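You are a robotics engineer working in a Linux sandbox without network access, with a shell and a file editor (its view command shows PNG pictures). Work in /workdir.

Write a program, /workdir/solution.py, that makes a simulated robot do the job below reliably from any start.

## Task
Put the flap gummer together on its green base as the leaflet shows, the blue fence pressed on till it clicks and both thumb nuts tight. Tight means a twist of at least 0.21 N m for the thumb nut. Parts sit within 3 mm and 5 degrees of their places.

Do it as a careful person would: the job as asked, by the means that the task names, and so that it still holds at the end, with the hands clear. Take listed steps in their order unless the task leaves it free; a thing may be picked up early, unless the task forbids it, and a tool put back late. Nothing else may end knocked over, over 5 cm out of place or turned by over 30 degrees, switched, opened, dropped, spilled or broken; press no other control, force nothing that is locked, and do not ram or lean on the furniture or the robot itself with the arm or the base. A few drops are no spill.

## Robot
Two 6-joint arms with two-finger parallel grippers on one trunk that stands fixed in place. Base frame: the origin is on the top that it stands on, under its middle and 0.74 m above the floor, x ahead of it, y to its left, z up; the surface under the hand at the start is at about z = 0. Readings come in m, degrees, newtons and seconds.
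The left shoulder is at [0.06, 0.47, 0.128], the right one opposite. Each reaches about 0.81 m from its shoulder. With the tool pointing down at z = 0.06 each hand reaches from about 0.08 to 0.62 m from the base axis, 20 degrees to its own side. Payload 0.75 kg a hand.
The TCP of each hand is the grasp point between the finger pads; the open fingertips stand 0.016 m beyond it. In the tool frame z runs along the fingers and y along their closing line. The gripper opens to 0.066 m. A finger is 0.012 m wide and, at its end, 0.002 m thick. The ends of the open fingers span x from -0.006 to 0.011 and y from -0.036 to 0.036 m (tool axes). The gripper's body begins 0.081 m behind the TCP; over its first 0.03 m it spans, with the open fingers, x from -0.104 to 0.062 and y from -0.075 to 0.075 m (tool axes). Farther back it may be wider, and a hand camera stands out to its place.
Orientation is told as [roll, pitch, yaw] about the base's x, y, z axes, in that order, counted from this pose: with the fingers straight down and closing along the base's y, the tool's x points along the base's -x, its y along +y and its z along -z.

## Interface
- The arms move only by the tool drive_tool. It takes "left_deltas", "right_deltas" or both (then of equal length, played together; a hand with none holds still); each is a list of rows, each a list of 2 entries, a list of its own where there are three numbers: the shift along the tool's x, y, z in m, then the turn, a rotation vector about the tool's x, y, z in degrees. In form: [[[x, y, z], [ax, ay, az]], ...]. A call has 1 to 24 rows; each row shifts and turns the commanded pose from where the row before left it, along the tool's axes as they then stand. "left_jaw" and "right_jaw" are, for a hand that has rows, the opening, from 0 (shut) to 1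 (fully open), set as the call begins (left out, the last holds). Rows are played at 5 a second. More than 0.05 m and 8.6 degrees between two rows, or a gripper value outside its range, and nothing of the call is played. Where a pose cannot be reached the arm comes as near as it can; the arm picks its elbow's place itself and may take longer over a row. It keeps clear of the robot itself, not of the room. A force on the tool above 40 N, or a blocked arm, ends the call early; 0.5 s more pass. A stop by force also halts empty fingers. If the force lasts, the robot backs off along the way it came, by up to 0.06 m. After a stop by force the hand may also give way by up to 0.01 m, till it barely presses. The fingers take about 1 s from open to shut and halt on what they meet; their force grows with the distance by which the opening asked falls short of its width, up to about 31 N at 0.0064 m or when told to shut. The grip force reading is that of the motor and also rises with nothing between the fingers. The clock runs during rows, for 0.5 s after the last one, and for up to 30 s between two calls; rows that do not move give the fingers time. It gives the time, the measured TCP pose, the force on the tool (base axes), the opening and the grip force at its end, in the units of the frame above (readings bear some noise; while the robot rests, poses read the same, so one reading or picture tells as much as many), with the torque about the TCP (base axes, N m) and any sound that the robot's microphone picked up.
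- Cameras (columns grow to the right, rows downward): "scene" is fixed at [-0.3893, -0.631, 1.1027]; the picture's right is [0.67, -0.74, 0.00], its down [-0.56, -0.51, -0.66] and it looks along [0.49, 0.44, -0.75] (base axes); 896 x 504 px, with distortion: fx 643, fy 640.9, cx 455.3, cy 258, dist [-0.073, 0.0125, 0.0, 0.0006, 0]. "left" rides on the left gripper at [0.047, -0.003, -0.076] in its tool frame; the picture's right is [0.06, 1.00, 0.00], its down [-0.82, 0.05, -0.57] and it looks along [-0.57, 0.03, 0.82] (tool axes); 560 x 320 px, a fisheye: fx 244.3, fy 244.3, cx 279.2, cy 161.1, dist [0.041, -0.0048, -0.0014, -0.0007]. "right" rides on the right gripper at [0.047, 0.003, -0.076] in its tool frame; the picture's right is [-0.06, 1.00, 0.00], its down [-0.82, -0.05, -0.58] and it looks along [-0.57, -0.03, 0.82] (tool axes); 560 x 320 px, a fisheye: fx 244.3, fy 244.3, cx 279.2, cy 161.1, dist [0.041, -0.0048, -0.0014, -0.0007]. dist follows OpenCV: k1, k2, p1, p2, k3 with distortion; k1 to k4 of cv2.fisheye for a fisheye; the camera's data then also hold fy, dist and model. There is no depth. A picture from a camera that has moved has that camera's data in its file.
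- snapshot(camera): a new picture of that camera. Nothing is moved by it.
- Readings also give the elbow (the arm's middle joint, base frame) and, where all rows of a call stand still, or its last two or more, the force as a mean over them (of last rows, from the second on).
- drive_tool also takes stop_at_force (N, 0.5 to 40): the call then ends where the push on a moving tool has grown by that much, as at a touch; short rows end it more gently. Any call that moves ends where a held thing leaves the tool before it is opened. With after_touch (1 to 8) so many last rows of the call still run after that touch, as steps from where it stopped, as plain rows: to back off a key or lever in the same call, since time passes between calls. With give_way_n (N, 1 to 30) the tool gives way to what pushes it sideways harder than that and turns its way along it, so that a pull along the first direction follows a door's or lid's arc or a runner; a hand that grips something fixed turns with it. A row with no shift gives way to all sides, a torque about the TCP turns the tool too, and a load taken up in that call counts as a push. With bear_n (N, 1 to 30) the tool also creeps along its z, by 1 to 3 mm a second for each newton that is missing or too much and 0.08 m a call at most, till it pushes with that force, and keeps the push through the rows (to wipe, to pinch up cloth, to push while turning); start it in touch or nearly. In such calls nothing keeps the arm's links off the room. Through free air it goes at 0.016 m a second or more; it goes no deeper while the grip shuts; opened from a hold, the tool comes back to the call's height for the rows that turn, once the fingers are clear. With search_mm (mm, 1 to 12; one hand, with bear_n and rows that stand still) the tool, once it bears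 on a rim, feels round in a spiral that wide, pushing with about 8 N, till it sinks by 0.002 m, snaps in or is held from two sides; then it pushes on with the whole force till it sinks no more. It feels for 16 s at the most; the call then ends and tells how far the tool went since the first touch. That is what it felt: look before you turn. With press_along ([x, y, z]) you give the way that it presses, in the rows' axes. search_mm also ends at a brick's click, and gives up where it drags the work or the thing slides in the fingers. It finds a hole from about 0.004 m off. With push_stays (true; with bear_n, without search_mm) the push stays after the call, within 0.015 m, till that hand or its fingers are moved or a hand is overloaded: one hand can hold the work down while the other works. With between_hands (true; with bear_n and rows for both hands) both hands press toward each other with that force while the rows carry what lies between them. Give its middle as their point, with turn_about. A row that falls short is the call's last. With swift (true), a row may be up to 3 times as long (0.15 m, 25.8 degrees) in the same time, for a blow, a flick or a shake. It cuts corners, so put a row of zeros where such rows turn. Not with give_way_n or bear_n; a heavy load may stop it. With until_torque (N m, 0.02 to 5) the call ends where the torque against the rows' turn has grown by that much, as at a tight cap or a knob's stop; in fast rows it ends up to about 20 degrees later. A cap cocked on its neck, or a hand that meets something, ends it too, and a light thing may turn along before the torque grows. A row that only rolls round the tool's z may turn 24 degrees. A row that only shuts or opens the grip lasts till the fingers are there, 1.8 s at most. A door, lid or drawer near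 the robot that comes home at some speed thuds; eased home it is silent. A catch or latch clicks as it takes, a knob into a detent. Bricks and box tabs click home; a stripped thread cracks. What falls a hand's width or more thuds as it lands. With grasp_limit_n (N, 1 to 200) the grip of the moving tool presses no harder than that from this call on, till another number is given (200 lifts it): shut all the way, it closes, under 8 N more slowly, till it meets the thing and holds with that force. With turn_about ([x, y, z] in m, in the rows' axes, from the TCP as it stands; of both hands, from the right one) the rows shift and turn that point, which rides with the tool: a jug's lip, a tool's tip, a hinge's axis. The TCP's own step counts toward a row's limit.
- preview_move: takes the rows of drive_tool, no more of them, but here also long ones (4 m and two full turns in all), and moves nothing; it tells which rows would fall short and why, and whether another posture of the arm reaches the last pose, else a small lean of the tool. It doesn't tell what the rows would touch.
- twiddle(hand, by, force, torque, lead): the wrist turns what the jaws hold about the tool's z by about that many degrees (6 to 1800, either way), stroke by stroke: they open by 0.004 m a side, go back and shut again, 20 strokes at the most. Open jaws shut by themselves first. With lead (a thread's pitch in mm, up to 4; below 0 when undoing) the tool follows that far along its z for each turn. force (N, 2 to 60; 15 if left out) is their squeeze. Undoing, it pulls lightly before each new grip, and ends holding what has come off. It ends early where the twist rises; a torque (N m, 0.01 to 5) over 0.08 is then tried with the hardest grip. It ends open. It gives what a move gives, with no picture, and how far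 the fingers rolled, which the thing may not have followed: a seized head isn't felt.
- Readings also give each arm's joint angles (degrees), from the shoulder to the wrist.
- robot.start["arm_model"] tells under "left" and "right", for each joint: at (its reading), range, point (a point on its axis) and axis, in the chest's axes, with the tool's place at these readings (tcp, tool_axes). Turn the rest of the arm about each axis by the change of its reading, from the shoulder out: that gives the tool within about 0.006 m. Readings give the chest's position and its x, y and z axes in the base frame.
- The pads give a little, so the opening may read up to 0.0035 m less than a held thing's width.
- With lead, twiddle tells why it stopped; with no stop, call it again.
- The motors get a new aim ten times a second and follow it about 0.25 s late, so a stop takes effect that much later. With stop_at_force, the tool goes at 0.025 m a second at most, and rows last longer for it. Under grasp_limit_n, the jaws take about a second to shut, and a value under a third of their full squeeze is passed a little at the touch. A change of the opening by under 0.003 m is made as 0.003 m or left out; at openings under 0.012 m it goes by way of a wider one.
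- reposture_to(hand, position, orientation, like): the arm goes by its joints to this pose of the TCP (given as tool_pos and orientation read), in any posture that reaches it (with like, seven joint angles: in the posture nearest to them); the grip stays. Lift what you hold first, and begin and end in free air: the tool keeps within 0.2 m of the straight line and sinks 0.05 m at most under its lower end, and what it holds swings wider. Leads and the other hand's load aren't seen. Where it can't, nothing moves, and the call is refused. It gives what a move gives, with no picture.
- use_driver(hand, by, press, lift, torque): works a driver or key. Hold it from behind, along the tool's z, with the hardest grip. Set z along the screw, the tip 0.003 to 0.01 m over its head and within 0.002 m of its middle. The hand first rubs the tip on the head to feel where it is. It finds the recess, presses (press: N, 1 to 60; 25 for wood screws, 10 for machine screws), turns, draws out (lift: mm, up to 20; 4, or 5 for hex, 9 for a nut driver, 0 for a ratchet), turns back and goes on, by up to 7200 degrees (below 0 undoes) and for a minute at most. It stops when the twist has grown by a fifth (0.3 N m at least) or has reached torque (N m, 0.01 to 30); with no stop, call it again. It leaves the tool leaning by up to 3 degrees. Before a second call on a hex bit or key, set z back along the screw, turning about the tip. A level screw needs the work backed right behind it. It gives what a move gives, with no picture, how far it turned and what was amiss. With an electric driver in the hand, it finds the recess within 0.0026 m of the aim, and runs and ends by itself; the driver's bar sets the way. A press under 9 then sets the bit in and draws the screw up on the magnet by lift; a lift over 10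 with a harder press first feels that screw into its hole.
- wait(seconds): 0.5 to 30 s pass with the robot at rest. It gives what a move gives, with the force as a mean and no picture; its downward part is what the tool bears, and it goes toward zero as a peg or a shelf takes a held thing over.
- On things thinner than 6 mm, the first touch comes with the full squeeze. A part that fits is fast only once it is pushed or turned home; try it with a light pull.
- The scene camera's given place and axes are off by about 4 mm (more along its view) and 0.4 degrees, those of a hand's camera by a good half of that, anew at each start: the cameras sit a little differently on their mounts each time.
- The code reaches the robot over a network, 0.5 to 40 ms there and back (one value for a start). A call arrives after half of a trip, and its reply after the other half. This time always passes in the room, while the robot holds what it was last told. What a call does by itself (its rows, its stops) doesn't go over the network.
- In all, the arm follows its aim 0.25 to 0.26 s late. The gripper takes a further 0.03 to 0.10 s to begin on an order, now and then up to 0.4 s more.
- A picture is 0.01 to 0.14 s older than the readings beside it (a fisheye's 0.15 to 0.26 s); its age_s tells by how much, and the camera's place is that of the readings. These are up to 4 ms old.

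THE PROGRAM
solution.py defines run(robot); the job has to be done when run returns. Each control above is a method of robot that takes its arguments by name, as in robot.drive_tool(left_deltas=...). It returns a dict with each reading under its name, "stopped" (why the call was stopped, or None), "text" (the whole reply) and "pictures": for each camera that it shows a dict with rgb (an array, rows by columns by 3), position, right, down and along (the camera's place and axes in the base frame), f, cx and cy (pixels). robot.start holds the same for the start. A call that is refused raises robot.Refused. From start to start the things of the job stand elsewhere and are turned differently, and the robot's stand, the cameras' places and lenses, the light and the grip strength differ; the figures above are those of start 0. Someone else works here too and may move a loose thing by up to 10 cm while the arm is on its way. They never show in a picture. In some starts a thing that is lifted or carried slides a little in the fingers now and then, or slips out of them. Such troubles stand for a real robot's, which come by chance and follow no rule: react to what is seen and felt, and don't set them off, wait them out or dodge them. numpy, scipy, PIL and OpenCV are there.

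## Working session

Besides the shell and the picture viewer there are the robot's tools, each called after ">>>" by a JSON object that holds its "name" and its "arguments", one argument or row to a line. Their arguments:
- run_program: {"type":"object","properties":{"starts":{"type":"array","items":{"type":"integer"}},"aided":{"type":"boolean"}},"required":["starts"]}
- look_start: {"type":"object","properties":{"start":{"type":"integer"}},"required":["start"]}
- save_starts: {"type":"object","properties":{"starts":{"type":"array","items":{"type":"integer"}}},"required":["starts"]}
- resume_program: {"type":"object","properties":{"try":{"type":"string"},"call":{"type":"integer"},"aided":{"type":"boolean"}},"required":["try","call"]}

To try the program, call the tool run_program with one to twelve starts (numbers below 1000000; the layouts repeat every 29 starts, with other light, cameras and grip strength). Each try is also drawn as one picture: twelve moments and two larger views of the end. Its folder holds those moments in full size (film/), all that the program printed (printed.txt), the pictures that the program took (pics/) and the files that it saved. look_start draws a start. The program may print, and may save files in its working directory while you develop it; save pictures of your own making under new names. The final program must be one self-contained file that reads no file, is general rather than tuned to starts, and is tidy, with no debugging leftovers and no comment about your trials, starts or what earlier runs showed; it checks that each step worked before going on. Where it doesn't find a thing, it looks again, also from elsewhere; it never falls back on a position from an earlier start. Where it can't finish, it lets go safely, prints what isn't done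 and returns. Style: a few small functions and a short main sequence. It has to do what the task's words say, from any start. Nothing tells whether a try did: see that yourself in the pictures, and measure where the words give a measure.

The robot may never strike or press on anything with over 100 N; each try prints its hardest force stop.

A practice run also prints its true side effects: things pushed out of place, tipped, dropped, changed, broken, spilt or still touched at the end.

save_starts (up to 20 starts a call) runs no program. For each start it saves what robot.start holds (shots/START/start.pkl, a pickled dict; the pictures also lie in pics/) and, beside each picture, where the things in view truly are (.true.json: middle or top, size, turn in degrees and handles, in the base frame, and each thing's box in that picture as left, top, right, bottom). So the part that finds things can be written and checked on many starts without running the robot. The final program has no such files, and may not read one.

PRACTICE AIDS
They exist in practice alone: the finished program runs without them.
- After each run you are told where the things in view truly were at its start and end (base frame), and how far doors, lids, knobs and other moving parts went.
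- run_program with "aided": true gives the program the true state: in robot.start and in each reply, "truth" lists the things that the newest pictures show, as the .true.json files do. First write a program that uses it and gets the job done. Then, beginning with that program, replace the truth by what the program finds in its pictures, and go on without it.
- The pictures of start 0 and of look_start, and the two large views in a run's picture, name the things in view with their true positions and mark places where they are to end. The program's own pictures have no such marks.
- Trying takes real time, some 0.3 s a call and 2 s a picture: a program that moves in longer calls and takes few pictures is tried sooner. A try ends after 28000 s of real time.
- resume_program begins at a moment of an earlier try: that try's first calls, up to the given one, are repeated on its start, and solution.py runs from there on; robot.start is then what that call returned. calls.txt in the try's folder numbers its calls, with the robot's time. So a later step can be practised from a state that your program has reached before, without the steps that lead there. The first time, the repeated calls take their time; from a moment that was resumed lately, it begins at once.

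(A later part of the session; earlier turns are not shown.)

```bash
cd /workdir && cat src/f_bench.py src/g_plan.py
```

```text
# ---------------------------------------------------------------- the bench

class Part(Thing):
    def __init__(self, kind, T):
        super().__init__(kind.shape, T)
        self.kind, self.seat = kind, None

    @property
    def middle(self):
        return self.pose[:3, 3]


class Bench:
    """The arms, and all that is known of what lies around them."""

    def __init__(self, robot):
        self.robot, self.random = robot, np.random.default_rng(0)
        self.arms = [Arm(robot, side) for side in ('left', 'right')]
        self.room, self.base, self.parts, self.headroom, self.busy = Room(self.arms), None, [], 0.16, None
        self.lost = {}
        picture = robot.start['pictures']['scene']
        self.scene = View(picture, camera_pose(picture))
        self.room.chart(self.scene)

    def loose(self, kind=None):
        return [part for part in self.parts if not part.seat and kind in (None, part.kind)]

    def filled(self, seat):
        return any(part.seat is seat for part in self.parts)

    def forget(self, part):
        self.parts.remove(part)
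        self.lost[part.kind] = part.middle

    def built(self, base=None, but=None):
        """The base and what sits on it, as shapes and poses; not the pan once it lies in the roller's shade."""
        base, seats = self.base if base is None else base, [seat for seat in LEAFLET if self.filled(seat) and seat is not but]
        shaded = any(seat.kind is GUMMER for seat in seats)
        return [(BASE.shape, base), *((seat.kind.shape, base @ seat.pose) for seat in seats[shaded:])]

    def lying(self, but=None):
        held = [arm.part for arm in self.arms]
        return [part for part in self.loose() if part is not but and part not in held]

    def bodies(self, near, but=None):
        """Shapes and poses that may hide what lies at a point."""
        bodies = self.built() + [(part.shape, part.pose) for part in self.lying(but)]
        return [(shape, T) for shape, T in bodies if norm(T[:2, 3] - near[:2]) < 0.13 + norm(shape.high[:2])]

    def obstacles(self, but=None, floor=-4 * MM):
        built = [] if self.base is None else [Thing(*body) for body in self.built()]
        return [level_at(floor), *self.room.things, *built, *self.lying(but)]

    def route(self, arm, goal, width):
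        """Postures that lead to a goal by a short way that keeps well clear of everything."""
        things, load = self.obstacles(floor=self.headroom), apply(arm.held, arm.part.shape.dots) if arm.part else np.zeros((0, 3))
        ways = arm.forward(arm.q + self.random.uniform(-0.6, 1.6, (150, 1)).clip(0, 1) * (goal - arm.q))
        ways[:, :2, 3] += (arm.shoulder[:2] - ways[:, :2, 3]) * self.random.uniform(-0.1, 0.3, (150, 1))
        ways[:, 2, 3] += self.random.uniform(0.02, 0.18, 150)
        nodes = arm.inverse(ways)
        nodes = nodes[arm.allows(nodes)]
        nodes = np.vstack([arm.q, goal, nodes[arm.clearance(nodes, width, things, load) > 0.025][:30]])
        length = norm((nodes[:, None] - nodes) * LEVERS, axis=-1) + 1e-3
        cost, gaps = length + 0.05, {}
        while True:
            before, path = dijkstra(cost, indices=1, return_predecessors=True)[1], [0]
            while path[-1] != 1:
                path.append(before[path[-1]])
            legs = list(zip(path, path[1:]))
            if all(leg in gaps for leg in legs):
                break
            for i, j in set(legs) - set(gaps):
                gap = arm.clearance(np.linspace(nodes[i], nodes[j], int(length[i, j] / 0.015) + 3), width, things, load)
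                gaps[i, j] = gaps[j, i] = gap
                cost[i, j] = cost[j, i] = cost[i, j] + length[i, j] * 20 * np.mean((np.maximum(0.03 - gap, 0) / 0.02) ** 3)
        gap = np.concatenate([gaps[leg] for leg in legs])
        if gap.min() < min(0, gap[0] - 5 * MM):
            raise Trouble(f'no clear way for the {arm.side} arm')
        return nodes[path[1:]]

    def travel(self, arm, goal, jaw=None):
        """Take an arm to a posture, with the other one out of the way."""
        self.park(self.arms[arm is self.arms[0]])
        self.swing(arm, goal, jaw)

    def swing(self, arm, goal, jaw=None):
        arm.reset()
        arm.steer(self.route(arm, goal, max(arm.width, jaw or 0)), jaw=jaw, hold=1)
        arm.haven = goal

    def park(self, arm):
        if abs(arm.tool[1, 3]) < 0.37 or arm.tool[2, 3] < 0.2:
            goal = arm.inverse(flat(0.33, 0.87 * arm.shoulder[1], 0.25) @ DOWN)
            self.swing(arm, np.r_[goal[:5], np.clip(arm.q[5], -1, 1)])

    def outlooks(self, arm):
        """Postures high over the table with the hand pointing down."""
        swivels = np.sign(arm.shoulder[1]) * np.arange(-73, 18, 15) * DEG
        tools = [flat(*arm.shoulder[:2], 0.23, swivel) @ flat(reach, yaw=roll * DEG) @ DOWN
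                 for swivel in swivels for reach in (0.26, 0.34, 0.42) for roll in range(-160, 161, 40)]
        q = arm.inverse(np.array(tools))
        q = q[arm.allows(q)]
        return q[arm.clearance(q, 0.066, self.obstacles()) > 0.03]

    def look_over(self, points, wanted, arms=None):
        """Look from a new posture that shows much of some points. Gives the arm, its view and how well each shows."""
        choices = []
        for arm in arms or self.arms:
            q = self.outlooks(arm)
            local = (points - arm.forward(q)[:, None, :3, 3]) @ arm.forward(q)[:, :3, :3]
            pixels = arm.window.project(local).astype(np.float32)
            shown = cv2.remap(arm.openness, pixels, None, cv2.INTER_NEAREST)
            shown *= np.minimum(0.37 / norm(local - arm.mount[:3, 3], axis=-1), 1) ** 5
            gain = shown @ wanted / (1 + 0.5 * norm((q - arm.q) * LEVERS, axis=1))
            for earlier in arm.postures:
                gain *= 1 - 0.8 * np.exp(-(norm((q - earlier) * LEVERS, axis=1) / 0.15) ** 2)
            best = gain.argmax()
            choices.append((gain[best] * (1.0 if arm is self.busy else 0.7), arm, q[best], shown[best]))
        _, arm, q, shown = max(choices, key=lambda choice: choice[0])
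        self.busy, arm.postures = arm, [*arm.postures[-15:], q]
        self.travel(arm, q, jaw=0.066)
        return arm, arm.look(), shown

    def patch(self, middle, reach):
        """Points on the table within reach of a point and of an arm."""
        cells = self.room.cells[::7, ::7].reshape(-1, 3)
        reached = np.any([norm(cells[:, :2] - arm.shoulder[:2], axis=1) < 0.66 for arm in self.arms], axis=0)
        cells = cells[reached & (norm(cells[:, :2] - middle[:2], axis=1) < reach) & (cells[:, 0] > -0.05)]
        return cells[clearance(cells[:, None], 0, self.room.things) > 0]


# ---------------------------------------------------------------- finding things

def fit_base(bench, view, T, doubt, around=()):
    """Fit the base near the pose T, with those parts on it that have no play."""
    bodies, around = [(BASE.shape, T)], list(around)
    for part in bench.parts:
        if part.seat:
            (around if part.kind in (PAN, GUMMER, RUBBER, NUT) else bodies).append((part.shape, T @ part.seat.pose))
    fit = fit_pose(view, bodies, doubt, around, coarse=False)
    for _ in range(2):
        if fit.share < 0.72:
            again = fit_pose(view, [(shape, fit.pose @ inv(T) @ at) for shape, at in bodies], doubt, around)
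            fit = max(fit, again, key=lambda fit: fit.share)
    return fit


def find_base(bench):
    """Find the base, and from several views of it learn how far each arm's joints are from their readings."""
    guesses = spot(bench.scene, BASE, np.array([0.3, 0.0]), 0.4)
    aim = guesses[0][1] if guesses else None
    for arm in bench.arms:
        for _ in range(12):
            points = bench.patch(np.array([0.3, 0.0]), 0.3) if aim is None else apply(aim, BASE.shape.dots[::10])
            _, view, _ = bench.look_over(points, np.ones(len(points)), [arm])
            for _, T in spot(view, BASE, points.mean(0), 0.3, 1):
                fit = fit_base(bench, view, T, spread(9, 2.5))
                fit = fit_pose(view, [(BASE.shape, fit.pose)], spread(4, 1), coarse=False)
                if fit.share > 0.6 and fit.count > 150:
                    arm.note(view, fit)
                    aim = bench.base = calibrate(bench.arms, fit.pose)
            if len(arm.sightings) >= 4:
                break
        else:
            raise Trouble(f'the {arm.side} hand does not see the green base')


def level(kind, T):
    """The pose T without the tilt that a part at rest cannot have."""
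    return flat(*T[:3, 3], heading(T)) @ pose(turn=(0, -np.arcsin(T[2, 0]) * kind.rolls, 0))


def recognise(bench, view, kind, T, but=None):
    """Fit a part that was spotted at T, no lower than the table; the fit's quality is 0 unless it is convincing."""
    around = bench.bodies(T[:3, 3], but)
    if kind.rolls:
        fit = fit_either_way(view, kind, T, around, 4, 14, 7)
        fit = fit_part(view, kind, level(kind, fit.pose), around, 2, 6, 4)
    else:
        fit = fit_either_way(view, kind, T, around, 4 + 4 * (kind is REST), 3, 0.7)
    eye, middle = view.pose[:3, 3], fit.pose[:3, 3]
    fit.pose = pose((eye - middle) * max(kind.rise - middle[2], 0) / (eye[2] - middle[2])) @ fit.pose
    fit.quality = fit.share * fit.colour ** 0.5 * min(fit.count / 60, 1) ** 0.5 * (fit.share > 0.62 and fit.colour > 0.25)
    return fit


def claimed(bench, kind, T):
    """Whether a known part of the same colour lies at this place."""
    known = [Thing(part.shape, bench.base @ part.seat.pose) if part.seat else part
             for part in bench.parts if part.kind.colour == kind.colour]
    return clearance(T[None, None, :3, 3] + UP * (kind.face[2] / 2 - kind.rise), 0, known)[0] < 6 * MM


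def missing(bench, kind):
    return kind.count - sum(part.kind is kind for part in bench.parts)


def gather(bench, views, kinds, middle, reach):
    """Add the parts of these kinds that show best in some views, as far as any are missing."""
    for kind in kinds:
        rollers = [(part.shape, part.pose) for part in bench.lying() if part.kind.rolls]
        spots = [(score, view, T) for view in views if missing(bench, kind)
                 for score, T in spot(view, kind, middle, reach, covers=rollers)]
        spots = [found for found in sorted(spots, key=lambda found: -found[0]) if not claimed(bench, kind, found[2])]
        fits, tried = [], []
        for score, view, T in spots:
            if sum(norm(T[:2, 3] - at) < 0.02 for at in tried) < 3 and len(tried) < 6 + 4 * missing(bench, kind):
                tried.append(T[:2, 3])
                fit = recognise(bench, view, kind, T)
                fits.append((fit.quality * score, level(kind, fit.pose)))
        for quality, T in sorted(fits, key=lambda fit: -fit[0]):
            if quality > 0.2 and missing(bench, kind) and not claimed(bench, kind, T):
                bench.parts.append(Part(kind, T))


def survey(bench):
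    """Look over all the table around the base, chart it and find the parts."""
    views, middle = [], bench.base[:3, 3]
    points = bench.patch(middle, 0.58)
    unseen = np.ones(len(points))
    while unseen.mean() > 0.05 and len(views) < 24:
        _, view, shown = bench.look_over(points, unseen)
        unseen *= 1 - 0.9 * shown
        views.append(view)
        bench.room.chart(view)
        unseen *= clearance(points[:, None], 0, bench.room.things) > 0
    gather(bench, views, KINDS, middle, 0.6)
    bench.room.erase([Thing(BASE.shape, bench.base), *bench.parts])
    bench.headroom = 0.035


def search(bench, kind, near, reaches=(0.13, 0.3, 0.6)):
    """Look for a missing part, in ever wider circles round a point. Gives whether it was found."""
    count = missing(bench, kind)
    for reach in reaches:
        points = bench.patch(near, reach)
        unseen = np.ones(len(points))
        for _ in range(3 + int(40 * reach ** 2)):
            _, view, shown = bench.look_over(points, unseen)
            unseen *= 1 - 0.7 * shown
            gather(bench, [view], [kind], near, reach + 0.05)
            if missing(bench, kind) < count:
                return True
    return False


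# ---------------------------------------------------------------- planning

LIFT = 0.06


def ease(arm, tools, rise, opening, things):
    """How easily the arm holds each of some poses and goes straight up from it: 0 at best, -inf if it cannot."""
    heights = np.linspace(0, rise, int(rise / 0.035) + 2)
    q = arm.inverse(np.stack([raised(tools, height) for height in heights], -3))
    room = arm.room(q).min(-2) / DEG
    able = (room.min(-1) > 0) & (np.ptp(q[..., 5], axis=-1) < 1)
    q, opening = q[able], np.broadcast_to(opening, able.shape)[able].repeat(len(heights))
    gap = arm.clearance(q.reshape(-1, 6), opening, things, most=5 * MM).reshape(len(q), len(heights)).min(1)
    strain = (np.maximum([2.5, 0, 25, 0, 4, 18] - room[able], 0) / [1.2, 1, 12, 1, 3, 15]).sum(1)
    failed = sum(norm((q - posture) * LEVERS, axis=-1).min(1) < 0.05 for posture in arm.setbacks)
    score = np.full(able.shape, -np.inf)
    score[able] = np.where(gap > 0, -(3.5 - gap / MM * 0.7) ** 2 - strain ** 2 - 10 * failed, -np.inf)
    return score


def opening(width):
    return np.minimum(width + 18 * MM, 66 * MM)


def picking(arm, kind, poses, things, grips=slice(None), turns=slice(None)):
    """Ease of picking a part up from each pose, with each turn of its symmetry and each grip."""
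    poses = poses + np.maximum(kind.rise - poses[:, 2:3, 3:], 0) * (flat(z=1) - np.eye(4))
    tools = poses[:, None, None] @ kind.turns[turns, None] @ kind.grips[grips]
    return ease(arm, tools, LIFT, opening(kind.widths[grips]), things) + kind.turn_merit[turns, None]


def putting(arm, kind, poses, rise, things, grips=slice(None)):
    """Ease of putting a part down at each pose with each grip."""
    return ease(arm, poses[:, None] @ kind.grips[grips], rise, kind.widths[grips] + 8 * MM, things)


class Move:
    """Which arm carries a part, by which turn and grip, and to where: a seat, or else a pose on the table.

    With rake, the tool's pose behind the part, the part is not gripped but pushed there.
    """

    def __init__(self, score, arm=None, part=None, turn=0, grip=0, goal=None, seat=None, rake=None):
        self.score, self.arm, self.part, self.turn, self.grip = score, arm, part, turn, grip
        self.goal, self.seat, self.rake = goal, seat, rake


def best_of(moves):
    return max([Move(-np.inf), *moves], key=lambda move: move.score)


def scatter(bench, kind, points):
    """Poses of a part that stands at each point, turned at random, and its dots."""
    poses = np.array([flat(*at, bench.random.uniform(-np.pi, np.pi)) for at in points + UP * kind.rise])
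    return poses, kind.shape.dots @ poses[:, :3, :3].swapaxes(1, 2) + poses[:, None, :3, 3]


def free_spots(bench, kind, things, aside):
    """Poses at which a part can lie, and how good each is: on bare table or, for a moment, on a board of the gummer."""
    cells = bench.patch(bench.base[:3, 3], 0.5)
    cells = cells[bench.room.room_at(cells) > 0.02]
    odds = 0.15 + np.exp(-(cells[:, 1] / 0.12) ** 2)
    at = bench.random.choice(cells, 1500, p=odds / odds.sum()) + bench.random.uniform(-0.018, 0.018, (1500, 3)) * [1, 1, 0]
    poses, dots = scatter(bench, kind, at)
    gap = np.minimum(bench.room.room_at(dots).min(1), clearance(dots, 0, things[1:]) - 5 * MM)
    spots, scores = [poses[gap > 0.01]], [-((0.03 - gap[gap > 0.01].clip(max=0.03)) / 0.012) ** 2]
    for board in [part for part in bench.parts if part.seat and part.kind in (FEED, DELIVERY) and not aside]:
        top = bench.base @ board.seat.pose @ flat(z=board.kind.face[2])
        poses, dots = scatter(bench, kind, apply(top, bench.random.uniform(-1, 1, (150, 3)) * [0.03, 0.004, 0]))
        fits = (abs(apply(inv(top), dots)[..., 1]).max(1) < 0.022) & (clearance(dots + 5 * MM * UP, 0, things) > 4 * MM)
        spots, scores = [*spots, poses[fits]], [*scores, np.full(fits.sum(), -3)]
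    return np.concatenate(spots), np.concatenate(scores)


def to_come(bench, kind):
    """What will stand on the base by the time the last part of a kind is needed."""
    last = max(index for index, seat in enumerate(LEAFLET) if seat.kind is kind)
    return [Thing(BASE.shape, bench.base), *(Thing(seat.kind.shape, bench.base @ seat.pose) for seat in LEAFLET[:last])]


def plan(bench, part, seat, things, direct=True):
    """The best next move of a part toward its seat: straight there, or by way of a free spot on the table."""
    kind, moves, first, last = part.kind, [], {}, {}
    seats = bench.base @ seat.pose @ (kind.turns if kind is NUT else kind.turns[:1])
    for arm in bench.arms:
        first[arm] = picking(arm, kind, part.pose[None], things)[0] + kind.merit
        last[arm] = putting(arm, kind, seats, seat.hover, things, kind.seating) - 15 * (arm.side == seat.shun)
        totals = first[arm][:, None, kind.seating] + last[arm]
        turn, at, grip = np.unravel_index(totals.argmax(), totals.shape)
        moves += direct * [Move(totals.max(), arm, part, turn, kind.seating[grip], seats[at], seat)]
        last[arm] = last[arm].max(0) + kind.merit[kind.seating]
    if best_of(moves).score > max(scores.max() for scores in last.values()) - 5:
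        return best_of(moves)
    spots, onward = free_spots(bench, kind, things, not direct)
    fixed = [thing for thing in things if not isinstance(thing, Part)] + ([] if direct else to_come(bench, kind))
    ahead = [np.full(len(spots), -60)]
    for arm, scores in last.items():
        grips = np.argsort(-scores)[:8 if kind is not NUT else 1]
        again = picking(arm, kind, spots, fixed, kind.seating[grips], slice(kind.symmetry))
        ahead.append((again.max(1) + scores[grips]).max(1))
    onward = onward + np.max(ahead, axis=0) - 3 - 2 * norm(spots[:, :2, 3] - bench.base[:2, 3], axis=1)
    best = np.argsort(-onward)[:250]
    for arm, picks in first.items():
        grips = np.argsort(-picks.max(0))[:12]
        totals = putting(arm, kind, spots[best], LIFT, things, grips) + picks.max(0)[grips] + onward[best, None]
        at, grip = np.unravel_index(totals.argmax(), totals.shape)
        moves.append(Move(totals.max(), arm, part, picks[:, grips[grip]].argmax(), grips[grip], spots[best[at]]))
    return best_of(moves)


def handiness(bench, kind, T, things):
    """How easily a part at T can be picked up, by the best grip of either hand."""
    return max((picking(arm, kind, T[None], things) + kind.merit).max() for arm in bench.arms)


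def raking(bench, part):
    """The moves that rake a part over the table with the fingertips, the ways that it neither tips nor rolls."""
    kind, things, width = part.kind, bench.obstacles(part), 0.7 * part.kind.face[1]
    size = np.ptp(kind.shape.boxes[0], axis=0)
    gaps, leans, yaws = np.array([(gap, lean, yaw) for gap in (11, 19, 30) for lean in LEANS for yaw in (0, 180)]).T
    for side in [side for side in range(4) if size[side % 2] > 1.4 * size[2]]:
        frame = flat(*part.middle[:2], part.middle[2] - kind.rise, heading(part.pose) + side * np.pi / 2)
        tools = frame @ np.array([grip_pose(x, 2, 0, 0, lean, yaw) for x, lean, yaw in zip(-size[side % 2] / 2 / MM - gaps, leans, yaws)])
        for way in (0.06, 0.1):
            shift = pose(frame[:3, 0] * way)
            swept = apply(part.pose, kind.shape.dots) + np.linspace(0.2, 1, 5)[:, None, None] * shift[:3, 3]
            if clearance(swept, 0, things[1:]).min() > 0 and bench.room.room_at(swept).min() > 0:
                onward = handiness(bench, kind, shift @ part.pose, things) - 12 - 30 * way - gaps / 10 - (leans / 30) ** 2
                for arm in bench.arms:
                    scores = onward + ease(arm, tools, LIFT, width, [*things, part]) + ease(arm, shift @ tools, LIFT, width, things)
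                    yield Move(scores.max(), arm, part, goal=shift @ part.pose, rake=tools[scores.argmax()])


def hemmed_in(bench, part):
    """Whether a part would be much harder to take once the parts before it are built up."""
    things = bench.obstacles(part)
    return handiness(bench, part.kind, part.pose, things + to_come(bench, part.kind)) < handiness(bench, part.kind, part.pose, things) - 6


def lying_on(bench, thing):
    """The loose parts that lie on a thing, or reach well over it."""
    length, width, _ = (thing.shape.high - thing.shape.low) / MM
    middle = (thing.shape.high + thing.shape.low) / 2 * [1, 1, 0]
    above = Thing(Shape(slab(length, width, -100, 200, 'white')), thing.pose @ pose(middle))
    return [part for part in bench.lying(thing) if part.kind is not REST and part.middle[2] > thing.pose[2, 3] + 5 * MM
            and clearance(apply(part.pose, part.shape.dots * [1, 0.3, 1])[None], 0, [above])[0] < -2 * MM]


def set_aside(bench, part):
    """The best move that takes a part out of the way, or else what lies on it."""
    part = [*lying_on(bench, part), part][0]
    return plan(bench, part, next(seat for seat in LEAFLET if seat.kind is part.kind), bench.obstacles(part), direct=False)


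def next_move(bench, seat):
    """What to carry next so as to fill a seat: a part for it, or one that is in the way."""
    on_base = lying_on(bench, Thing(BASE.shape, bench.base))
    parts = [part for part in on_base if part.kind is seat.kind] or bench.loose(seat.kind)
    if not parts:
        raise Trouble(f'no {seat.kind.name} is to be seen')
    best = best_of(plan(bench, part, seat, bench.obstacles(part)) for part in parts)
    part = best.part or parts[0]
    near = [other for other in bench.loose() if other.kind is not REST and norm(other.middle - bench.base[:3, 3]) < 0.28]
    hemmed = [other for other in near if seat is LEAFLET[0] and hemmed_in(bench, other)]
    for other in on_base + hemmed + lying_on(bench, part):
        move = set_aside(bench, other)
        if move.part and (other is not part or part.kind is PAN):
            return move
    if best.score < -20:
        for other in sorted(bench.lying(part), key=lambda other: norm(other.middle - part.middle))[:3]:
            things = [thing for thing in bench.obstacles(part) if thing is not other]
            if other.kind is not REST and plan(bench, part, seat, things).score > best.score + 10:
                move = set_aside(bench, other)
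                if move.part:
                    return move
    return best if best.score > -25 else best_of([best, *raking(bench, part)])
```

```bash
cd /workdir && cat src/h_handling.py spy.py
```

```text
# ---------------------------------------------------------------- handling

def holds(arm):
    return arm.part is not None and -5 * MM < arm.width - arm.span < 3 * MM


def pinched(held, grip):
    """The pose in the hand nearest to held that the fingers allow: they centre a part and turn it square to them."""
    return step(vector(held @ grip) * [1, 0, 1, 0, 1, 0]) @ inv(grip)


def follow(bench, arm, part, planned, fitter):
    """Look at a lying part and bring its pose up to date. A poor fit will do if it only bears out the last one."""
    kind, view, around = part.kind, arm.look(), bench.bodies(part.middle, part)
    for slide in (3, 8):
        fit = fitter(view, kind, part.pose, around, slide, slide, 0.7 + 2 * kind.rolls)
        say('   follow %.2f %.2f %d' % (fit.share, fit.colour, fit.count), inv(part.pose) @ fit.pose)  # dev
        clear, coloured = fit.share > 0.55, fit.colour > 0.2
        if fit.count > 20 and ((clear or coloured and fit.share > 0.35) if alike(part.pose, fit.pose, 3, 4) else clear and coloured):
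            part.pose = level(kind, fit.pose)
            if alike(planned, part.pose, 16, 10):
                return
            raise Trouble(f'the {kind.name} has been moved')
    bench.forget(part)
    raise Trouble(f'the {kind.name} is not where it was')


def lift(bench, arm):
    """Raise the hand till it is free, with its part drawn out from behind any leaflet and off any post."""
    rise = LIFT
    if arm.part:
        dots = apply(arm.tool @ arm.held, arm.part.shape.dots)
        for leaflet in bench.room.leaflets:
            behind, along, _ = apply(inv(leaflet.pose), dots).T
            overlap = np.max((STAND.high[1] + 0.025 - abs(along)) * (behind > 5 * MM))
            if overlap > 0.015:
                say('   from behind the leaflet', overlap)  # dev
                out = raised(arm.tool, 0.015)
                arm.glide(out, learn=False)
                arm.glide(pose(leaflet.pose[:3, 1] * np.sign(along.mean()) * overlap) @ out, learn=False)
        if clearance(dots[None], 0, [Thing(POSTS, bench.base)])[0] < 0:
            rise = max(POSTS.high[2] + 0.015 - dots[:, 2].min(), LIFT)
    arm.glide(raised(arm.tool, rise), pace=12 * MM, learn=False, hold=1)


def pick(bench, move):
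    arm, part, kind = move.arm, move.part, move.part.kind
    planned, turn, arm.grip, arm.span = part.pose, kind.turns[move.turn], kind.grips[move.grip], kind.widths[move.grip]
    bench.travel(arm, arm.inverse(raised(part.pose @ turn @ arm.grip, LIFT)), jaw=opening(arm.span))
    follow(bench, arm, part, planned, fit_either_way)
    way = arm.inverse(np.array([raised(part.pose @ turn @ arm.grip, height) for height in (0, LIFT)]))
    if arm.clearance(way, arm.width, bench.room.things).min() < -5 * MM:
        raise Trouble(f'there is no room to take the {kind.name} that way')
    for height in (24 * MM, 5 * MM):
        arm.glide(raised(part.pose @ turn @ arm.grip, height), pace=7 * MM, hold=1)
        follow(bench, arm, part, planned, fit_part)
    grasp = part.pose @ turn @ arm.grip
    upright = inv(grasp) @ flat(*grasp[:3, 3])
    arm.trim(grasp @ upright, upright, 1.2 * MM)
    for _ in range(3):
        if abs(arm.tool[2, 3] - grasp[2, 3]) > 1.2 * MM:
            arm.dip(arm.tool[2, 3] - grasp[2, 3], learn=True)
    say('   grasp miss', inv(arm.tool) @ grasp)  # dev
    arm.play(hold=2, jaw=0)
    arm.part, arm.held = part, pinched(inv(arm.tool) @ part.pose @ turn, arm.grip)
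    say('   width %.1f' % (arm.width / MM), arm.held @ arm.grip)  # dev
    if not holds(arm):
        raise arm.setback(f'the fingers missed the {kind.name}')
    lift(bench, arm)
    check_hold(bench, arm, arm.look(), 1.5)


def check_hold(bench, arm, view, doubt=0.6):
    """See how the part sits in the fingers; it may have slid."""
    if not holds(arm):
        raise Trouble(f'the {arm.part.kind.name} has slipped out')
    held = pinched(arm.held, arm.grip)
    body, around = [(arm.part.shape, arm.tool @ held)], bench.bodies(arm.tool[:3, 3])
    fit = fit_pose(view, body, seen_from(held, spread([doubt, 0.3, doubt], [0.3, doubt, 0.3])), around, coarse=False)
    say('   held %.2f %d' % (fit.share, fit.count), inv(arm.tool) @ fit.pose @ arm.grip)  # dev
    if fit.share < 0.75:
        wide = fit_pose(view, body, seen_from(held, spread([4, 0.4, 4], [0.4, 6, 0.4])), around)
        if wide.share > max(fit.share + 0.2, 0.55) and wide.count > 1.3 * fit.count:
            say('   held WIDE %.2f %d' % (wide.share, wide.count), inv(arm.tool) @ wide.pose @ arm.grip)  # dev
            fit = wide
    arm.held = inv(arm.tool) @ fit.pose


def withdraw(arm, opening, rise):
    """Open the fingers and draw them straight up."""
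    start = arm.tool
    arm.play(hold=2, jaw=opening)
    say('   opened', inv(start) @ arm.tool, arm.reply[arm.side + '_grasp_force'])  # dev
    arm.glide(raised(start, 0.02), pace=5 * MM, learn=False)
    arm.glide(raised(start, rise), pace=15 * MM, learn=False, hold=1)


def release(arm, rise):
    """Ease off, let go and draw back."""
    arm.steer([arm.q])
    part, arm.part = arm.part, None
    part.pose = level(part.kind, arm.tool @ arm.held)
    withdraw(arm, arm.span + (6 if part.kind.rolls else 9) * MM, rise)


def height(arm, goal):
    """How high the held part is over a goal."""
    return (inv(goal) @ arm.tool @ arm.held)[2, 3]


def lower(arm, goal, force):
    """Take the held part straight down toward a goal, till it bears on something."""
    aim = height(arm, goal)
    while arm.push < force and aim > -10 * MM:
        aim = max(aim - 12 * MM, min(aim - 2.5 * MM, -1 * MM))
        arm.glide(raised(goal @ inv(arm.held), aim), pace=4.5 * MM, learn=False)
        say('   lowered %.0f' % (aim / MM), inv(goal) @ arm.tool @ arm.held, brief(arm.reply, arm.side))  # dev


def put_down(bench, arm, goal):
    bench.travel(arm, arm.inverse(raised(goal @ inv(arm.held), LIFT)))
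    check_hold(bench, arm, arm.look())
    arm.glide(raised(goal @ inv(arm.held), 10 * MM))
    lower(arm, raised(goal, 1.5 * MM), 5)
    release(arm, LIFT)


def rake(bench, move):
    """Set the fingertips down behind a part and push it along; it has to be looked for afterwards."""
    arm, part, shift = move.arm, move.part, move.goal @ inv(move.part.pose)
    bench.travel(arm, arm.inverse(raised(move.rake, LIFT)), jaw=0.7 * part.kind.face[1])
    arm.glide(raised(move.rake, 12 * MM), hold=1)
    arm.held = inv(move.rake) @ part.pose
    lower(arm, part.pose, 4)
    start = raised(arm.tool, 2 * MM)
    say('   rake from', inv(move.rake) @ arm.tool, brief(arm.reply, arm.side))  # dev
    part.pose = move.goal
    bench.forget(part)
    arm.glide(start, learn=False)
    arm.glide(shift @ start, pace=5 * MM, learn=False)
    say('   raked', inv(shift @ start) @ arm.tool, brief(arm.reply, arm.side))  # dev
    arm.glide(pose(-8 * MM * unit(shift[:3, 3])) @ raised(arm.tool, 5 * MM), learn=False)
    lift(bench, arm)


def view_of_base(bench, arm, view, base, around):
    fit = fit_base(bench, view, base, seen_from(inv(arm.tool) @ base, spread(2, 0.25)), around)
    say('   base %.2f %d' % (fit.share, fit.count), inv(base) @ fit.pose)  # dev
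    return fit


def line_up(bench, arm, entry, base):
    """Bring the held part just over the pose entry on the base; gives the base's pose as seen from there."""
    above = 5 * MM
    for _ in range(5):
        view = arm.look()
        check_hold(bench, arm, view)
        fit = view_of_base(bench, arm, view, base, [(arm.part.shape, arm.tool @ arm.held)])
        if fit.share < 0.45:
            raise arm.setback('the base does not show as it should')
        base = fit.pose
        miss = vector(inv(base @ entry) @ arm.tool @ arm.held)
        say('  over entry', step(miss))  # dev
        if 1.5 * MM < miss[2] < 9 * MM and norm(miss[:2]) < 4 * MM and norm(miss[3:5]) < 1.6 * DEG:
            break
        above += 3 * MM * (miss[2] < 1.5 * MM)
        arm.glide(raised(base @ entry @ inv(arm.held), max(above, 0.15 * miss[2])), pace=6 * MM, hold=1)
    arm.trim(base @ entry, arm.held, 0.9 * MM)
    return base


def slide_home(arm, goal):
    """Slide the held part down its guides, feeling for the way where it catches. Gives whether it got there."""
    felt = 0
    for catches in range(7):
        lower(arm, goal, 7)
        if height(arm, goal) < (1.3, 2.0, 3.0)[min(felt, 2)] * MM:
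            return True
        felt += height(arm, goal) < 4 * MM
        if catches % 3 < 2:
            arm.bear(6, 4, search_mm=3 + catches % 3)
        else:
            aside = flat(yaw=2.4 * catches)[:3, 0] * 1.5 * MM
            arm.glide(pose(aside) @ raised(goal @ inv(arm.held), height(arm, goal) + 4 * MM), learn=False)
            arm.dip(7 * MM)
        say('  caught', catches, inv(goal) @ arm.tool @ arm.held, brief(arm.reply, arm.side))  # dev
    return False


def click_home(arm, goal):
    """Push the fence down its pins till it clicks; where the board tips outward under it, push back. Gives whether it did."""
    arm.sounds.clear()
    back = 0
    for depth in np.arange(0, 19, 2.5) * MM:
        _, aside, above = (inv(goal) @ arm.tool @ arm.held)[:3, 3]
        if arm.heard('snap') or arm.push > (19 if above < 3.5 * MM else 6) or abs(aside) > 4 * MM:
            break
        back = np.clip(back + aside + 0.3 * MM, 0.7 * MM, 3 * MM)
        arm.glide(goal @ flat(0, -back, -depth) @ inv(arm.held), pace=0.03, learn=False, hold=1)
        say('   pushed %.0f' % (depth / MM), inv(goal) @ arm.tool @ arm.held, brief(arm.reply, arm.side))  # dev
    arm.steer([arm.q], hold=1)
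    return arm.heard('snap')


def engage(bench, arm, seat, place):
    """Set the held part on its guides and slide it down them."""
    base, entry = bench.base, raised(place, seat.entry)
    for _ in range(3):
        base = line_up(bench, arm, entry, base)
        arm.dip(height(arm, base @ entry) + min(6 * MM, seat.entry - seat.stop))
        say('  dipped', inv(base @ entry) @ arm.tool @ arm.held, brief(arm.reply, arm.side))  # dev
        if (click_home if seat.kind is FENCE else slide_home)(arm, base @ place @ seat.aim):
            return
        arm.glide(raised(base @ entry @ inv(arm.held), 20 * MM), pace=5 * MM, learn=False, hold=1)
    raise arm.setback(f'the {seat.kind.name} does not go onto its guides')


def inspect(bench, arm, part, seat):
    """Look at a part that was let go on its seat, and bring its pose up to date. Gives whether it sits right."""
    view, place = arm.look(), raised(seat.pose, seat.stop * (seat.kind is NUT))
    base = view_of_base(bench, arm, view, bench.base, [(part.shape, bench.base @ place)])
    fit = fit_part(view, part.kind, base.pose @ place, bench.built(base.pose), 2, 2, 2)
    miss = vector(inv(base.pose @ place) @ fit.pose)
    say('  check base %.2f part %.2f %.2f %d' % (base.share, fit.share, fit.colour, fit.count), step(miss))  # dev
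    if fit.share > 0.5:
        part.pose = bench.base @ inv(base.pose) @ fit.pose
    if base.share > 0.7:
        arm.note(view, base)
        bench.base = calibrate(bench.arms, bench.base)
    down = miss[2] < (1.2 if part.kind is PAN else 3) * MM and abs(miss[4]) < 3.5 * DEG
    return fit.share * fit.colour ** 0.5 > 0.3 and norm(miss[:2]) < 2.4 * MM and down


def insert(bench, move):
    arm, seat = move.arm, move.seat
    bench.travel(arm, arm.inverse(raised(move.goal @ inv(arm.held), seat.hover)))
    engage(bench, arm, seat, inv(bench.base) @ move.goal)
    release(arm, seat.hover)
    for _ in range(3):
        if inspect(bench, arm, move.part, seat):
            move.part.seat = seat
            return
        arm.glide(raised(arm.tool, 0.02), hold=1, jaw=0.066)
    raise Trouble(f'the {seat.kind.name} does not sit right')


def fill(bench, seat):
    """Carry the next part on the way to filling a seat. Gives whether it is filled."""
    for kind, near in [*bench.lost.items(), (seat.kind, bench.base[:3, 3])]:
        if missing(bench, kind) and (kind in bench.lost or not bench.loose(kind)):
            search(bench, kind, near)
            bench.lost.pop(kind, None)
    move = next_move(bench, seat)
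    if move.part is None:
        bench.forget(bench.loose(seat.kind)[0])
        raise Trouble(f'no hand can take the {seat.kind.name}')
    say(f'MOVE {move.part.kind.name} {move.arm.side} score {move.score:.1f} {"seat" if move.seat else "relay" if move.rake is None else "rake"} grip', (move.part.kind.grips[move.grip] if move.rake is None else inv(move.part.pose) @ move.rake) @ DOWN, 'from', move.part.pose, 'to', move.goal)  # dev
    if move.rake is not None:
        rake(bench, move)
    elif move.seat:
        pick(bench, move)
        insert(bench, move)
    else:
        pick(bench, move)
        put_down(bench, move.arm, move.goal)
    return bench.filled(seat)


# ---------------------------------------------------------------- thumb nuts

STROKE = 140 * DEG
ROUND_NUT = NUT.widths[0] + 12 * MM


def take_nut(bench, arm, seat, rise, heights=(0,)):
    """Bring the open fingers round a nut on its stud, by way of some heights, and shut them. Gives how high it stands."""
    for above in heights:
        view = arm.look()
        base = view_of_base(bench, arm, view, bench.base, []).pose
        fit = fit_pose(view, [(NUT.shape, base @ raised(seat.pose, rise))], spread([0.6, 0.6, 3], 0.3), bench.built(base, seat))
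        rise = (inv(base @ seat.pose) @ fit.pose)[2, 3]
        aim = raised(flat(*fit.pose[:3, 3], heading(arm.tool @ DOWN)), above + 0.5 * MM) @ NUT.grips[0]
        say('   nut %.2f' % fit.share, inv(base @ seat.pose) @ fit.pose, 'aim', inv(arm.tool) @ aim)  # dev
        if fit.share < 0.4:
            raise Trouble('the thumb nut does not show on its stud')
        if norm(aim[:3, 3] - arm.tool[:3, 3]) > 1.6 * MM:
            arm.glide(aim, pace=6 * MM, hold=1)
    arm.play(hold=1, jaw=0)
    if abs(arm.width - NUT.widths[0]) > 5 * MM:
        raise Trouble('the fingers missed the thumb nut')
    return rise


def pull_up(arm, idle):
    """Turn the nut on in small steps while it takes more twist, which counts beyond the wrist's friction idle.

    Gives whether it resists, and whether it is tight. Fingers that slip on it creep round it, and can do no more.
    """
    start, twists, most = arm.tool[:2, 3], [0], 0
    for steps in range(12):
        arm.roll(arm.command[5] + 4 * DEG, 5)
        twists.append(arm.twist - idle)
        most, slipping = max(most, np.mean(twists[-2:])), norm(arm.tool[:2, 3] - start) > 3 * MM
        if most > 0.33 or slipping or (steps > 3 and most < 0.1):
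            break
    say('  twists', np.round(twists[1:], 2), 'idle %.2f' % idle, 'w', arm.width, 'slip' * bool(slipping), arm.reply[arm.side + '_grasp_force'])  # dev
    return most > 0.1, most > (0.25 if slipping else 0.33)


def run_down(bench, arm, seat, rise):
    """Spin a nut down its thread, stroke by stroke, till it bears."""
    for _ in range(12):
        snug = arm.roll(STROKE, 13, until_torque=0.12)
        say('  stroke', (arm.read[5] / DEG).round(), arm.twist, arm.width, bool(snug))  # dev
        if snug or arm.width < NUT.widths[0] - 3 * MM:
            break
        arm.play(hold=1, jaw=ROUND_NUT)
        arm.roll(-STROKE, 23)
        rise = take_nut(bench, arm, seat, rise)


def tighten(bench, seat):
    """Take hold of a nut on its stud and pull it up, or first run it down. Gives whether it is tight."""
    tools = bench.base @ seat.pose @ NUT.turns @ NUT.grips[0]
    arm = max(bench.arms, key=lambda arm: ease(arm, tools, LIFT, ROUND_NUT, bench.room.things).max())
    bench.travel(arm, np.r_[arm.inverse(raised(tools[0], 0.05))[:5], -STROKE - 20 * DEG], jaw=ROUND_NUT)
    say(f'MOVE tighten nut {arm.side} score 0 turn')  # dev
    idle = []
    for angle in np.linspace(-STROKE - 15 * DEG, -STROKE, 4):
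        arm.roll(angle, 6)
        idle.append(arm.twist)
    rise = take_nut(bench, arm, seat, seat.stop / 2, (0.018, 0, 0))
    snug, tight = pull_up(arm, np.mean(idle))
    if not snug:
        run_down(bench, arm, seat, rise)
    withdraw(arm, ROUND_NUT, LIFT)
    if tight and rise > 3.5 * MM:
        raise Trouble('the thumb nut is stuck short of the tie bar')
    return tight


# ---------------------------------------------------------------- the job

def recover(bench):
    """After some trouble: raise the hands, and lay down what is still held."""
    for arm in bench.arms:
        if arm.part and not holds(arm):
            arm.part.pose = arm.tool @ arm.held
            bench.forget(arm.part)
            arm.part = None
        if not arm.part:
            arm.play(hold=2, jaw=max(arm.width + 8 * MM, 0.03))
        if arm.tool[2, 3] < 0.19:
            try:
                lift(bench, arm)
            except Trouble:
                arm.steer(np.linspace(arm.q, arm.haven, 9)[1:])
        if arm.part:
            things = bench.obstacles()
            spots, scores = free_spots(bench, arm.part.kind, things, True)
            scores = scores + ease(arm, spots @ inv(arm.held), LIFT, opening(arm.span), things)
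            put_down(bench, arm, spots[scores.argmax()])


def insist(bench, work, seat):
    """Repeat some work on a seat till it is done, recovering from each trouble."""
    checkpoint(bench, seat, work)  # dev
    troubles, calm = 0, True
    for _ in range(14):
        try:
            if not calm:
                recover(bench)
            calm = True
            if work(bench, seat):
                return
        except Trouble as trouble:
            print(trouble)
            troubles, calm = troubles + 1, False
            if troubles == 6:
                break
    raise Trouble(f'giving up on the {seat.kind.name}')


def stand_back(bench):
    """Leave the hands empty and clear of the work."""
    for _ in range(3):
        try:
            recover(bench)
            for arm in bench.arms:
                bench.park(arm)
            return
        except Trouble as trouble:
            print(trouble)


def run(robot):
    bench = Bench(robot)
    steps = [*((fill, seat) for seat in LEAFLET), *((tighten, seat) for seat in LEAFLET if seat.kind is NUT)]
    try:
        find_base(bench)
        survey(bench)
        say('base', bench.base)  # dev
        for arm in bench.arms: say('offsets', (arm.offsets / DEG).round(1))  # dev
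        for part in bench.parts: say(part.kind.name, part.pose)  # dev
        while steps:
            insist(bench, *steps[0])
            steps.pop(0)
    except Trouble as trouble:
        print(f'{trouble}; not done:', ', '.join(f'{work.__name__} {seat.kind.name}' for work, seat in steps))
    stand_back(bench)

# ---- development only: logs every call
import pickle as _pickle, time as _time, traceback as _tb, io as _io, zlib as _zlib, base64 as _b64
np.set_printoptions(suppress=True, linewidth=200)
SPY = None
STATE = None
CHECK = {}
def say(*items):
    out = []
    for it in items:
        if isinstance(it, np.ndarray) and it.shape == (4, 4):
            v = vector(it); out.append('[%.1f %.1f %.1f | %.1f %.1f %.1f]' % (*(v[:3] / MM), *(v[3:] / DEG)))
        else: out.append(str(it))
    print('%4d' % (len(SPY.log) + SPY.first if SPY else 0), *out)
def brief(r, side):
    extra = {k: v for k, v in r.items() if v is not None and not k.startswith(('chest', 'left', 'right')) and k not in ('text', 't', 'truth', 'pictures')}
    return 'F %s %s' % (r[side + '_contact_force'], extra or '')
STEPS = [*((fill, seat) for seat in LEAFLET), *((tighten, seat) for seat in LEAFLET if seat.kind is NUT)]
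def checkpoint(bench, seat, work):
    if SPY is None: return
    r = bench.room
    CHECK[STEPS.index((work, seat))] = dict(call=len(SPY.log) + SPY.first, base=bench.base, lost={k.name: v for k, v in bench.lost.items()},
        parts=[(p.kind.name, p.pose, LEAFLET.index(p.seat) if p.seat else None) for p in bench.parts],
        arms=[{k: getattr(a, k).copy() if hasattr(getattr(a, k), 'copy') else getattr(a, k) for k in ('offsets', 'sightings', 'command', 'adrift', 'learned', 'mount', 'read', 'width')} for a in bench.arms],
        bare=np.packbits(r.bare), known=np.packbits(r.known), corner=r.corner, sheets=[t.pose for t in r.leaflets])
def restore(robot, st, start):
    robot.start = dict(start, **{k: v for k, v in robot.start.items() if k not in ('pictures', 'arm_model')})
    now = robot.start; robot.start = start
    b = Bench(robot); robot.start = now; r = b.room
    b.base, b.headroom = st['base'], 0.035
    KN = {k.name: k for k in KINDS}
    for name, T, seat in st['parts']:
        b.parts.append(Part(KN[name], T)); b.parts[-1].seat = None if seat is None else LEAFLET[seat]
    for a, d in zip(b.arms, st['arms']):
        a.take(now); a.__dict__.update(d)
    n = r.bare.size
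    r.bare = np.unpackbits(st['bare'])[:n].reshape(r.bare.shape) > 0; r.known = np.unpackbits(st['known'])[:n].reshape(r.bare.shape) > 0
    r.corner = st['corner']; r.erase([])
    walls = Shape(box(0, 1000, -3000, 1000, -1000, 2000, 'table'), box(-3000, 1000, 0, 1000, -1000, 2000, 'table'))
    r.leaflets = [Thing(STAND, T) for T in st['sheets']]
    r.things = [*r.robot, Thing(walls, flat(*r.corner)), *r.leaflets]
    return b
class Spy:
    def __init__(s, robot):
        s.robot, s.start, s.Refused, s.log, s.first = robot, robot.start, robot.Refused, [], 0
    def __getattr__(s, name):
        def call(**kw):
            try:
                r = getattr(s.robot, name)(**kw)
            except s.Refused as e:
                s.log.append((name, kw, 'refused: %s' % e)); print('REFUSED', name, e); raise
            s.log.append((name, kw, r))
            if r.get('stopped') or any('sound' in k or 'heard' in k for k in r): say('!!', name, brief(r, kw.get('hand') or ('left' if 'left_deltas' in kw else 'right')))
            return r
        return call
FITS = []
_fit_pose = fit_pose
def fit_pose(view, bodies, doubt, around=(), coarse=True):
    fit = _fit_pose(view, bodies, doubt, around, coarse)
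    if SPY is not None and view.fisheye:
        import sys
        names = {id(k.shape): k.name for k in (*KINDS, BASE)}
        pack = lambda bs: [(names.get(id(s)), T) for s, T in bs]
        f = sys._getframe(1); who = [f.f_code.co_name, f.f_back.f_code.co_name]
        FITS.append(dict(n=getattr(view, 'n', 0), who=who, camera=view.pose, tool=view.hiding[0][1] if view.hiding else None, bodies=pack(bodies), around=pack(around), doubt=doubt, coarse=coarse, pose=fit.pose, share=fit.share, count=fit.count))
    return fit
_look = Arm.look
def _look2(self):
    v = _look(self); v.n = len(SPY.log) if SPY else 0
    return v
Arm.look = _look2
_run = run
def run(robot):
    global SPY
    SPY = Spy(robot); start = robot.start
    try:
        if STATE:
            st, start, first, last = _pickle.loads(_zlib.decompress(_b64.b64decode(STATE))); SPY.first = st['call']
            resumed(restore(SPY, st, start), first, last)
        else:
            _run(SPY)
    except Exception:
        print(_tb.format_exc())
    finally:
        print(' ' * 1500 + 'cpu', round(_time.process_time()), 'calls', len(SPY.log))
        _pickle.dump((start, SPY.log), open('log.pkl', 'wb')); _pickle.dump(CHECK, open('check.pkl', 'wb')); _pickle.dump(FITS, open('fits.pkl', 'wb'))
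def resumed(bench, first, last):
    for work, seat in STEPS[first:last]:
        insist(bench, work, seat)
    stand_back(bench)
```

```bash
cd /workdir && ls -la runs/038_start79 runs/038_start79/pics | head -90; tail -5 runs/038_start79/calls.txt; cat show.py; cat t6.py; free -m
```

```text
runs/038_start79:
total 1712
drwxr-xr-x   4 agent agent    4096 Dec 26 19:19 .
drwxr-xr-x 104 agent agent    4096 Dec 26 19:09 ..
-rw-r--r--   1 agent agent    1923 Jan  1  1970 calls.txt
drwxr-xr-x   2 agent agent    4096 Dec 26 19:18 film
-rw-r--r--   1 agent agent 1628879 Jan  1  1970 film.png
drwxr-xr-x   2 agent agent    4096 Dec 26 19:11 pics
-rw-r--r--   1 agent agent       0 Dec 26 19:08 printed.txt
-rw-r--r--   1 agent agent   98351 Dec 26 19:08 solution.py

runs/038_start79/pics:
total 8220
drwxr-xr-x 2 agent agent   4096 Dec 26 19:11 .
drwxr-xr-x 4 agent agent   4096 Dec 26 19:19 ..
-rw-r--r-- 1 agent agent    274 Jan  1  1970 000_left.json
-rw-r--r-- 1 agent agent 266308 Jan  1  1970 000_left.png
-rw-r--r-- 1 agent agent    277 Jan  1  1970 000_right.json
-rw-r--r-- 1 agent agent 272985 Jan  1  1970 000_right.png
-rw-r--r-- 1 agent agent    271 Jan  1  1970 000_scene.json
-rw-r--r-- 1 agent agent 639508 Jan  1  1970 000_scene.png
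-rw-r--r-- 1 agent agent    276 Jan  1  1970 003_left.json
-rw-r--r-- 1 agent agent 280294 Jan  1  1970 003_left.png
-rw-r--r-- 1 agent agent    274 Jan  1  1970 007_left.json
-rw-r--r-- 1 agent agent 282768 Jan  1  1970 007_left.png
-rw-r--r-- 1 agent agent    275 Jan  1  1970 011_left.json
-rw-r--r-- 1 agent agent 275063 Jan  1  1970 011_left.png
-rw-r--r-- 1 agent agent    277 Jan  1  1970 014_left.json
-rw-r--r-- 1 agent agent 282775 Jan  1  1970 014_left.png
-rw-r--r-- 1 agent agent    274 Jan  1  1970 021_right.json
-rw-r--r-- 1 agent agent 271481 Jan  1  1970 021_right.png
-rw-r--r-- 1 agent agent    279 Jan  1  1970 025_right.json
-rw-r--r-- 1 agent agent 265062 Jan  1  1970 025_right.png
-rw-r--r-- 1 agent agent    280 Jan  1  1970 028_right.json
-rw-r--r-- 1 agent agent 265371 Jan  1  1970 028_right.png
-rw-r--r-- 1 agent agent    276 Jan  1  1970 032_right.json
-rw-r--r-- 1 agent agent 266804 Jan  1  1970 032_right.png
-rw-r--r-- 1 agent agent    276 Jan  1  1970 036_right.json
-rw-r--r-- 1 agent agent 267910 Jan  1  1970 036_right.png
-rw-r--r-- 1 agent agent    276 Jan  1  1970 041_left.json
-rw-r--r-- 1 agent agent 278317 Jan  1  1970 041_left.png
-rw-r--r-- 1 agent agent    277 Jan  1  1970 045_left.json
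-rw-r--r-- 1 agent agent 268914 Jan  1  1970 045_left.png
-rw-r--r-- 1 agent agent    279 Jan  1  1970 048_left.json
-rw-r--r-- 1 agent agent 273167 Jan  1  1970 048_left.png
-rw-r--r-- 1 agent agent    276 Jan  1  1970 052_right.json
-rw-r--r-- 1 agent agent 266311 Jan  1  1970 052_right.png
-rw-r--r-- 1 agent agent    277 Jan  1  1970 055_right.json
-rw-r--r-- 1 agent agent 271241 Jan  1  1970 055_right.png
-rw-r--r-- 1 agent agent    279 Jan  1  1970 059_right.json
-rw-r--r-- 1 agent agent 259941 Jan  1  1970 059_right.png
-rw-r--r-- 1 agent agent    277 Jan  1  1970 065_left.json
-rw-r--r-- 1 agent agent 266239 Jan  1  1970 065_left.png
-rw-r--r-- 1 agent agent    275 Jan  1  1970 070_left.json
-rw-r--r-- 1 agent agent 269717 Jan  1  1970 070_left.png
-rw-r--r-- 1 agent agent    273 Jan  1  1970 073_left.json
-rw-r--r-- 1 agent agent 270181 Jan  1  1970 073_left.png
-rw-r--r-- 1 agent agent    277 Jan  1  1970 077_right.json
-rw-r--r-- 1 agent agent 277361 Jan  1  1970 077_right.png
-rw-r--r-- 1 agent agent    277 Jan  1  1970 080_right.json
-rw-r--r-- 1 agent agent 266202 Jan  1  1970 080_right.png
-rw-r--r-- 1 agent agent    277 Jan  1  1970 086_left.json
-rw-r--r-- 1 agent agent 268008 Jan  1  1970 086_left.png
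-rw-r--r-- 1 agent agent    273 Jan  1  1970 090_left.json
-rw-r--r-- 1 agent agent 267836 Jan  1  1970 090_left.png
-rw-r--r-- 1 agent agent    276 Jan  1  1970 096_right.json
-rw-r--r-- 1 agent agent 270371 Jan  1  1970 096_right.png
-rw-r--r-- 1 agent agent    279 Jan  1  1970 101_right.json
-rw-r--r-- 1 agent agent 273233 Jan  1  1970 101_right.png
-rw-r--r-- 1 agent agent    278 Jan  1  1970 104_left.json
-rw-r--r-- 1 agent agent 255626 Jan  1  1970 104_left.png
-rw-r--r-- 1 agent agent    273 Jan  1  1970 109_left.json
-rw-r--r-- 1 agent agent 287522 Jan  1  1970 109_left.png
87 116.4 s snapshot
88 117.3 s reposture_to
89 122.6 s drive_tool
90 123.3 s drive_tool
91 123.3 s snapshot
from dev import *
SH={k.name:k.shape for k in (*KINDS,BASE)}
class Run:
    def __init__(s,run):
        d=f'/workdir/runs/{run}'; s.start,s.log=pickle.load(open(d+'/log.pkl','rb')); s.fits=pickle.load(open(d+'/fits.pkl','rb'))
    def at(s,n): return [f for f in s.fits if f['n']==n]
    def view(s,n):
        name,kw,r=s.log[n-1]; side=kw['camera']; f=s.at(n)[0]
        w=next(l[2][side+'_width'] for l in s.log[n-2::-1] if isinstance(l[2],dict) and side+'_width' in l[2])
        v=View(r['pictures'][side],f['camera'],[(finger_shape(w),f['tool'])]); v.tool=f['tool']; v.truth=r.get('truth'); v.width=w; return v
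    def bodies(s,f,key='bodies',fitted=False):
        M=f['pose']@inv(f['bodies'][0][1]) if fitted else np.eye(4)
        return [(SH[n],M@T) for n,T in f[key]]
    def refit(s,f,v=None):
        return fit_pose(v or s.view(f['n']),s.bodies(f),f['doubt'],s.bodies(f,'around'),f['coarse'])
    def picture(s,n,k=2.5,refit=False):
        v=s.view(n); best={}
        for f in s.at(n):
            if refit:
                g=s.refit(f,v); print(n,f['who'],f['bodies'][0][0],'%.2f %d -> %.2f %d'%(f['share'],f['count'],g.share,g.count),(vector(inv(f['pose'])@g.pose)*[1e3,1e3,1e3,57.3,57.3,57.3]).round(1)); f=dict(f,pose=g.pose,share=g.share)
            key=f['bodies'][0][0]
            if key not in best or f['share']>best[key]['share']+.1: best[key]=f
        im=cv2.resize((200*v.image[...,::-1].clip(0,1.35)**.7).astype(np.uint8),None,fx=k,fy=k,interpolation=cv2.INTER_CUBIC)
        for f,c in zip(best.values(),[(0,0,255),(255,255,0),(255,0,255)]*9):
            for p in (Edges(v,s.bodies(f,fitted=True),s.bodies(f,'around'),gap=2.5,most=3000).pixels+.5)*k-.5: cv2.circle(im,tuple((p*16).round().astype(int)),12,c,-1,cv2.LINE_AA,4)
        im=cv2.rotate(im,cv2.ROTATE_180); cv2.putText(im,str(n),(8,24),0,.8,(0,255,255),2); return im
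if __name__=='__main__':
    a=sys.argv[1:]; refit='r' in a; crop='c' in a; a=[x for x in a if x not in 'rc']
    ims=[]
    for x in a:
        if '_' in x: R=Run(x); ck=pickle.load(open(f'/workdir/runs/{x}/check.pkl','rb')); first=0 if 0 in ck or not ck else min(c['call'] for c in ck.values()); continue
        im=R.picture(int(x)-first,3 if crop else 1.7,refit); ims.append(cv2.resize(im[250:850,480:1200],None,fx=.8,fy=.8) if crop else im)
    mont(ims,'/workdir/v/a.png',3 if crop else 2)
from simplan import *
for s in map(int,sys.argv[1:]):
    b=truth_bench(s); fixed=[t for t in b.obstacles() if not isinstance(t,Part) or t.kind is REST]; out=[]
    for p in b.parts:
        if p.kind is REST: continue
        sc=[(picking(a,p.kind,p.pose[None],fixed)+p.kind.merit).max() for a in b.arms]
        if max(sc)<-9: out.append(f'{p.kind.name} {(p.middle/MM).round()} {heading(p.pose)/DEG:.0f}: {np.round(sc)}')
    print(s,'; '.join(out),flush=True)
               total        used        free      shared  buff/cache   available
Mem:            3984         387        3346          13         494        3597
Swap:              0           0           0
```

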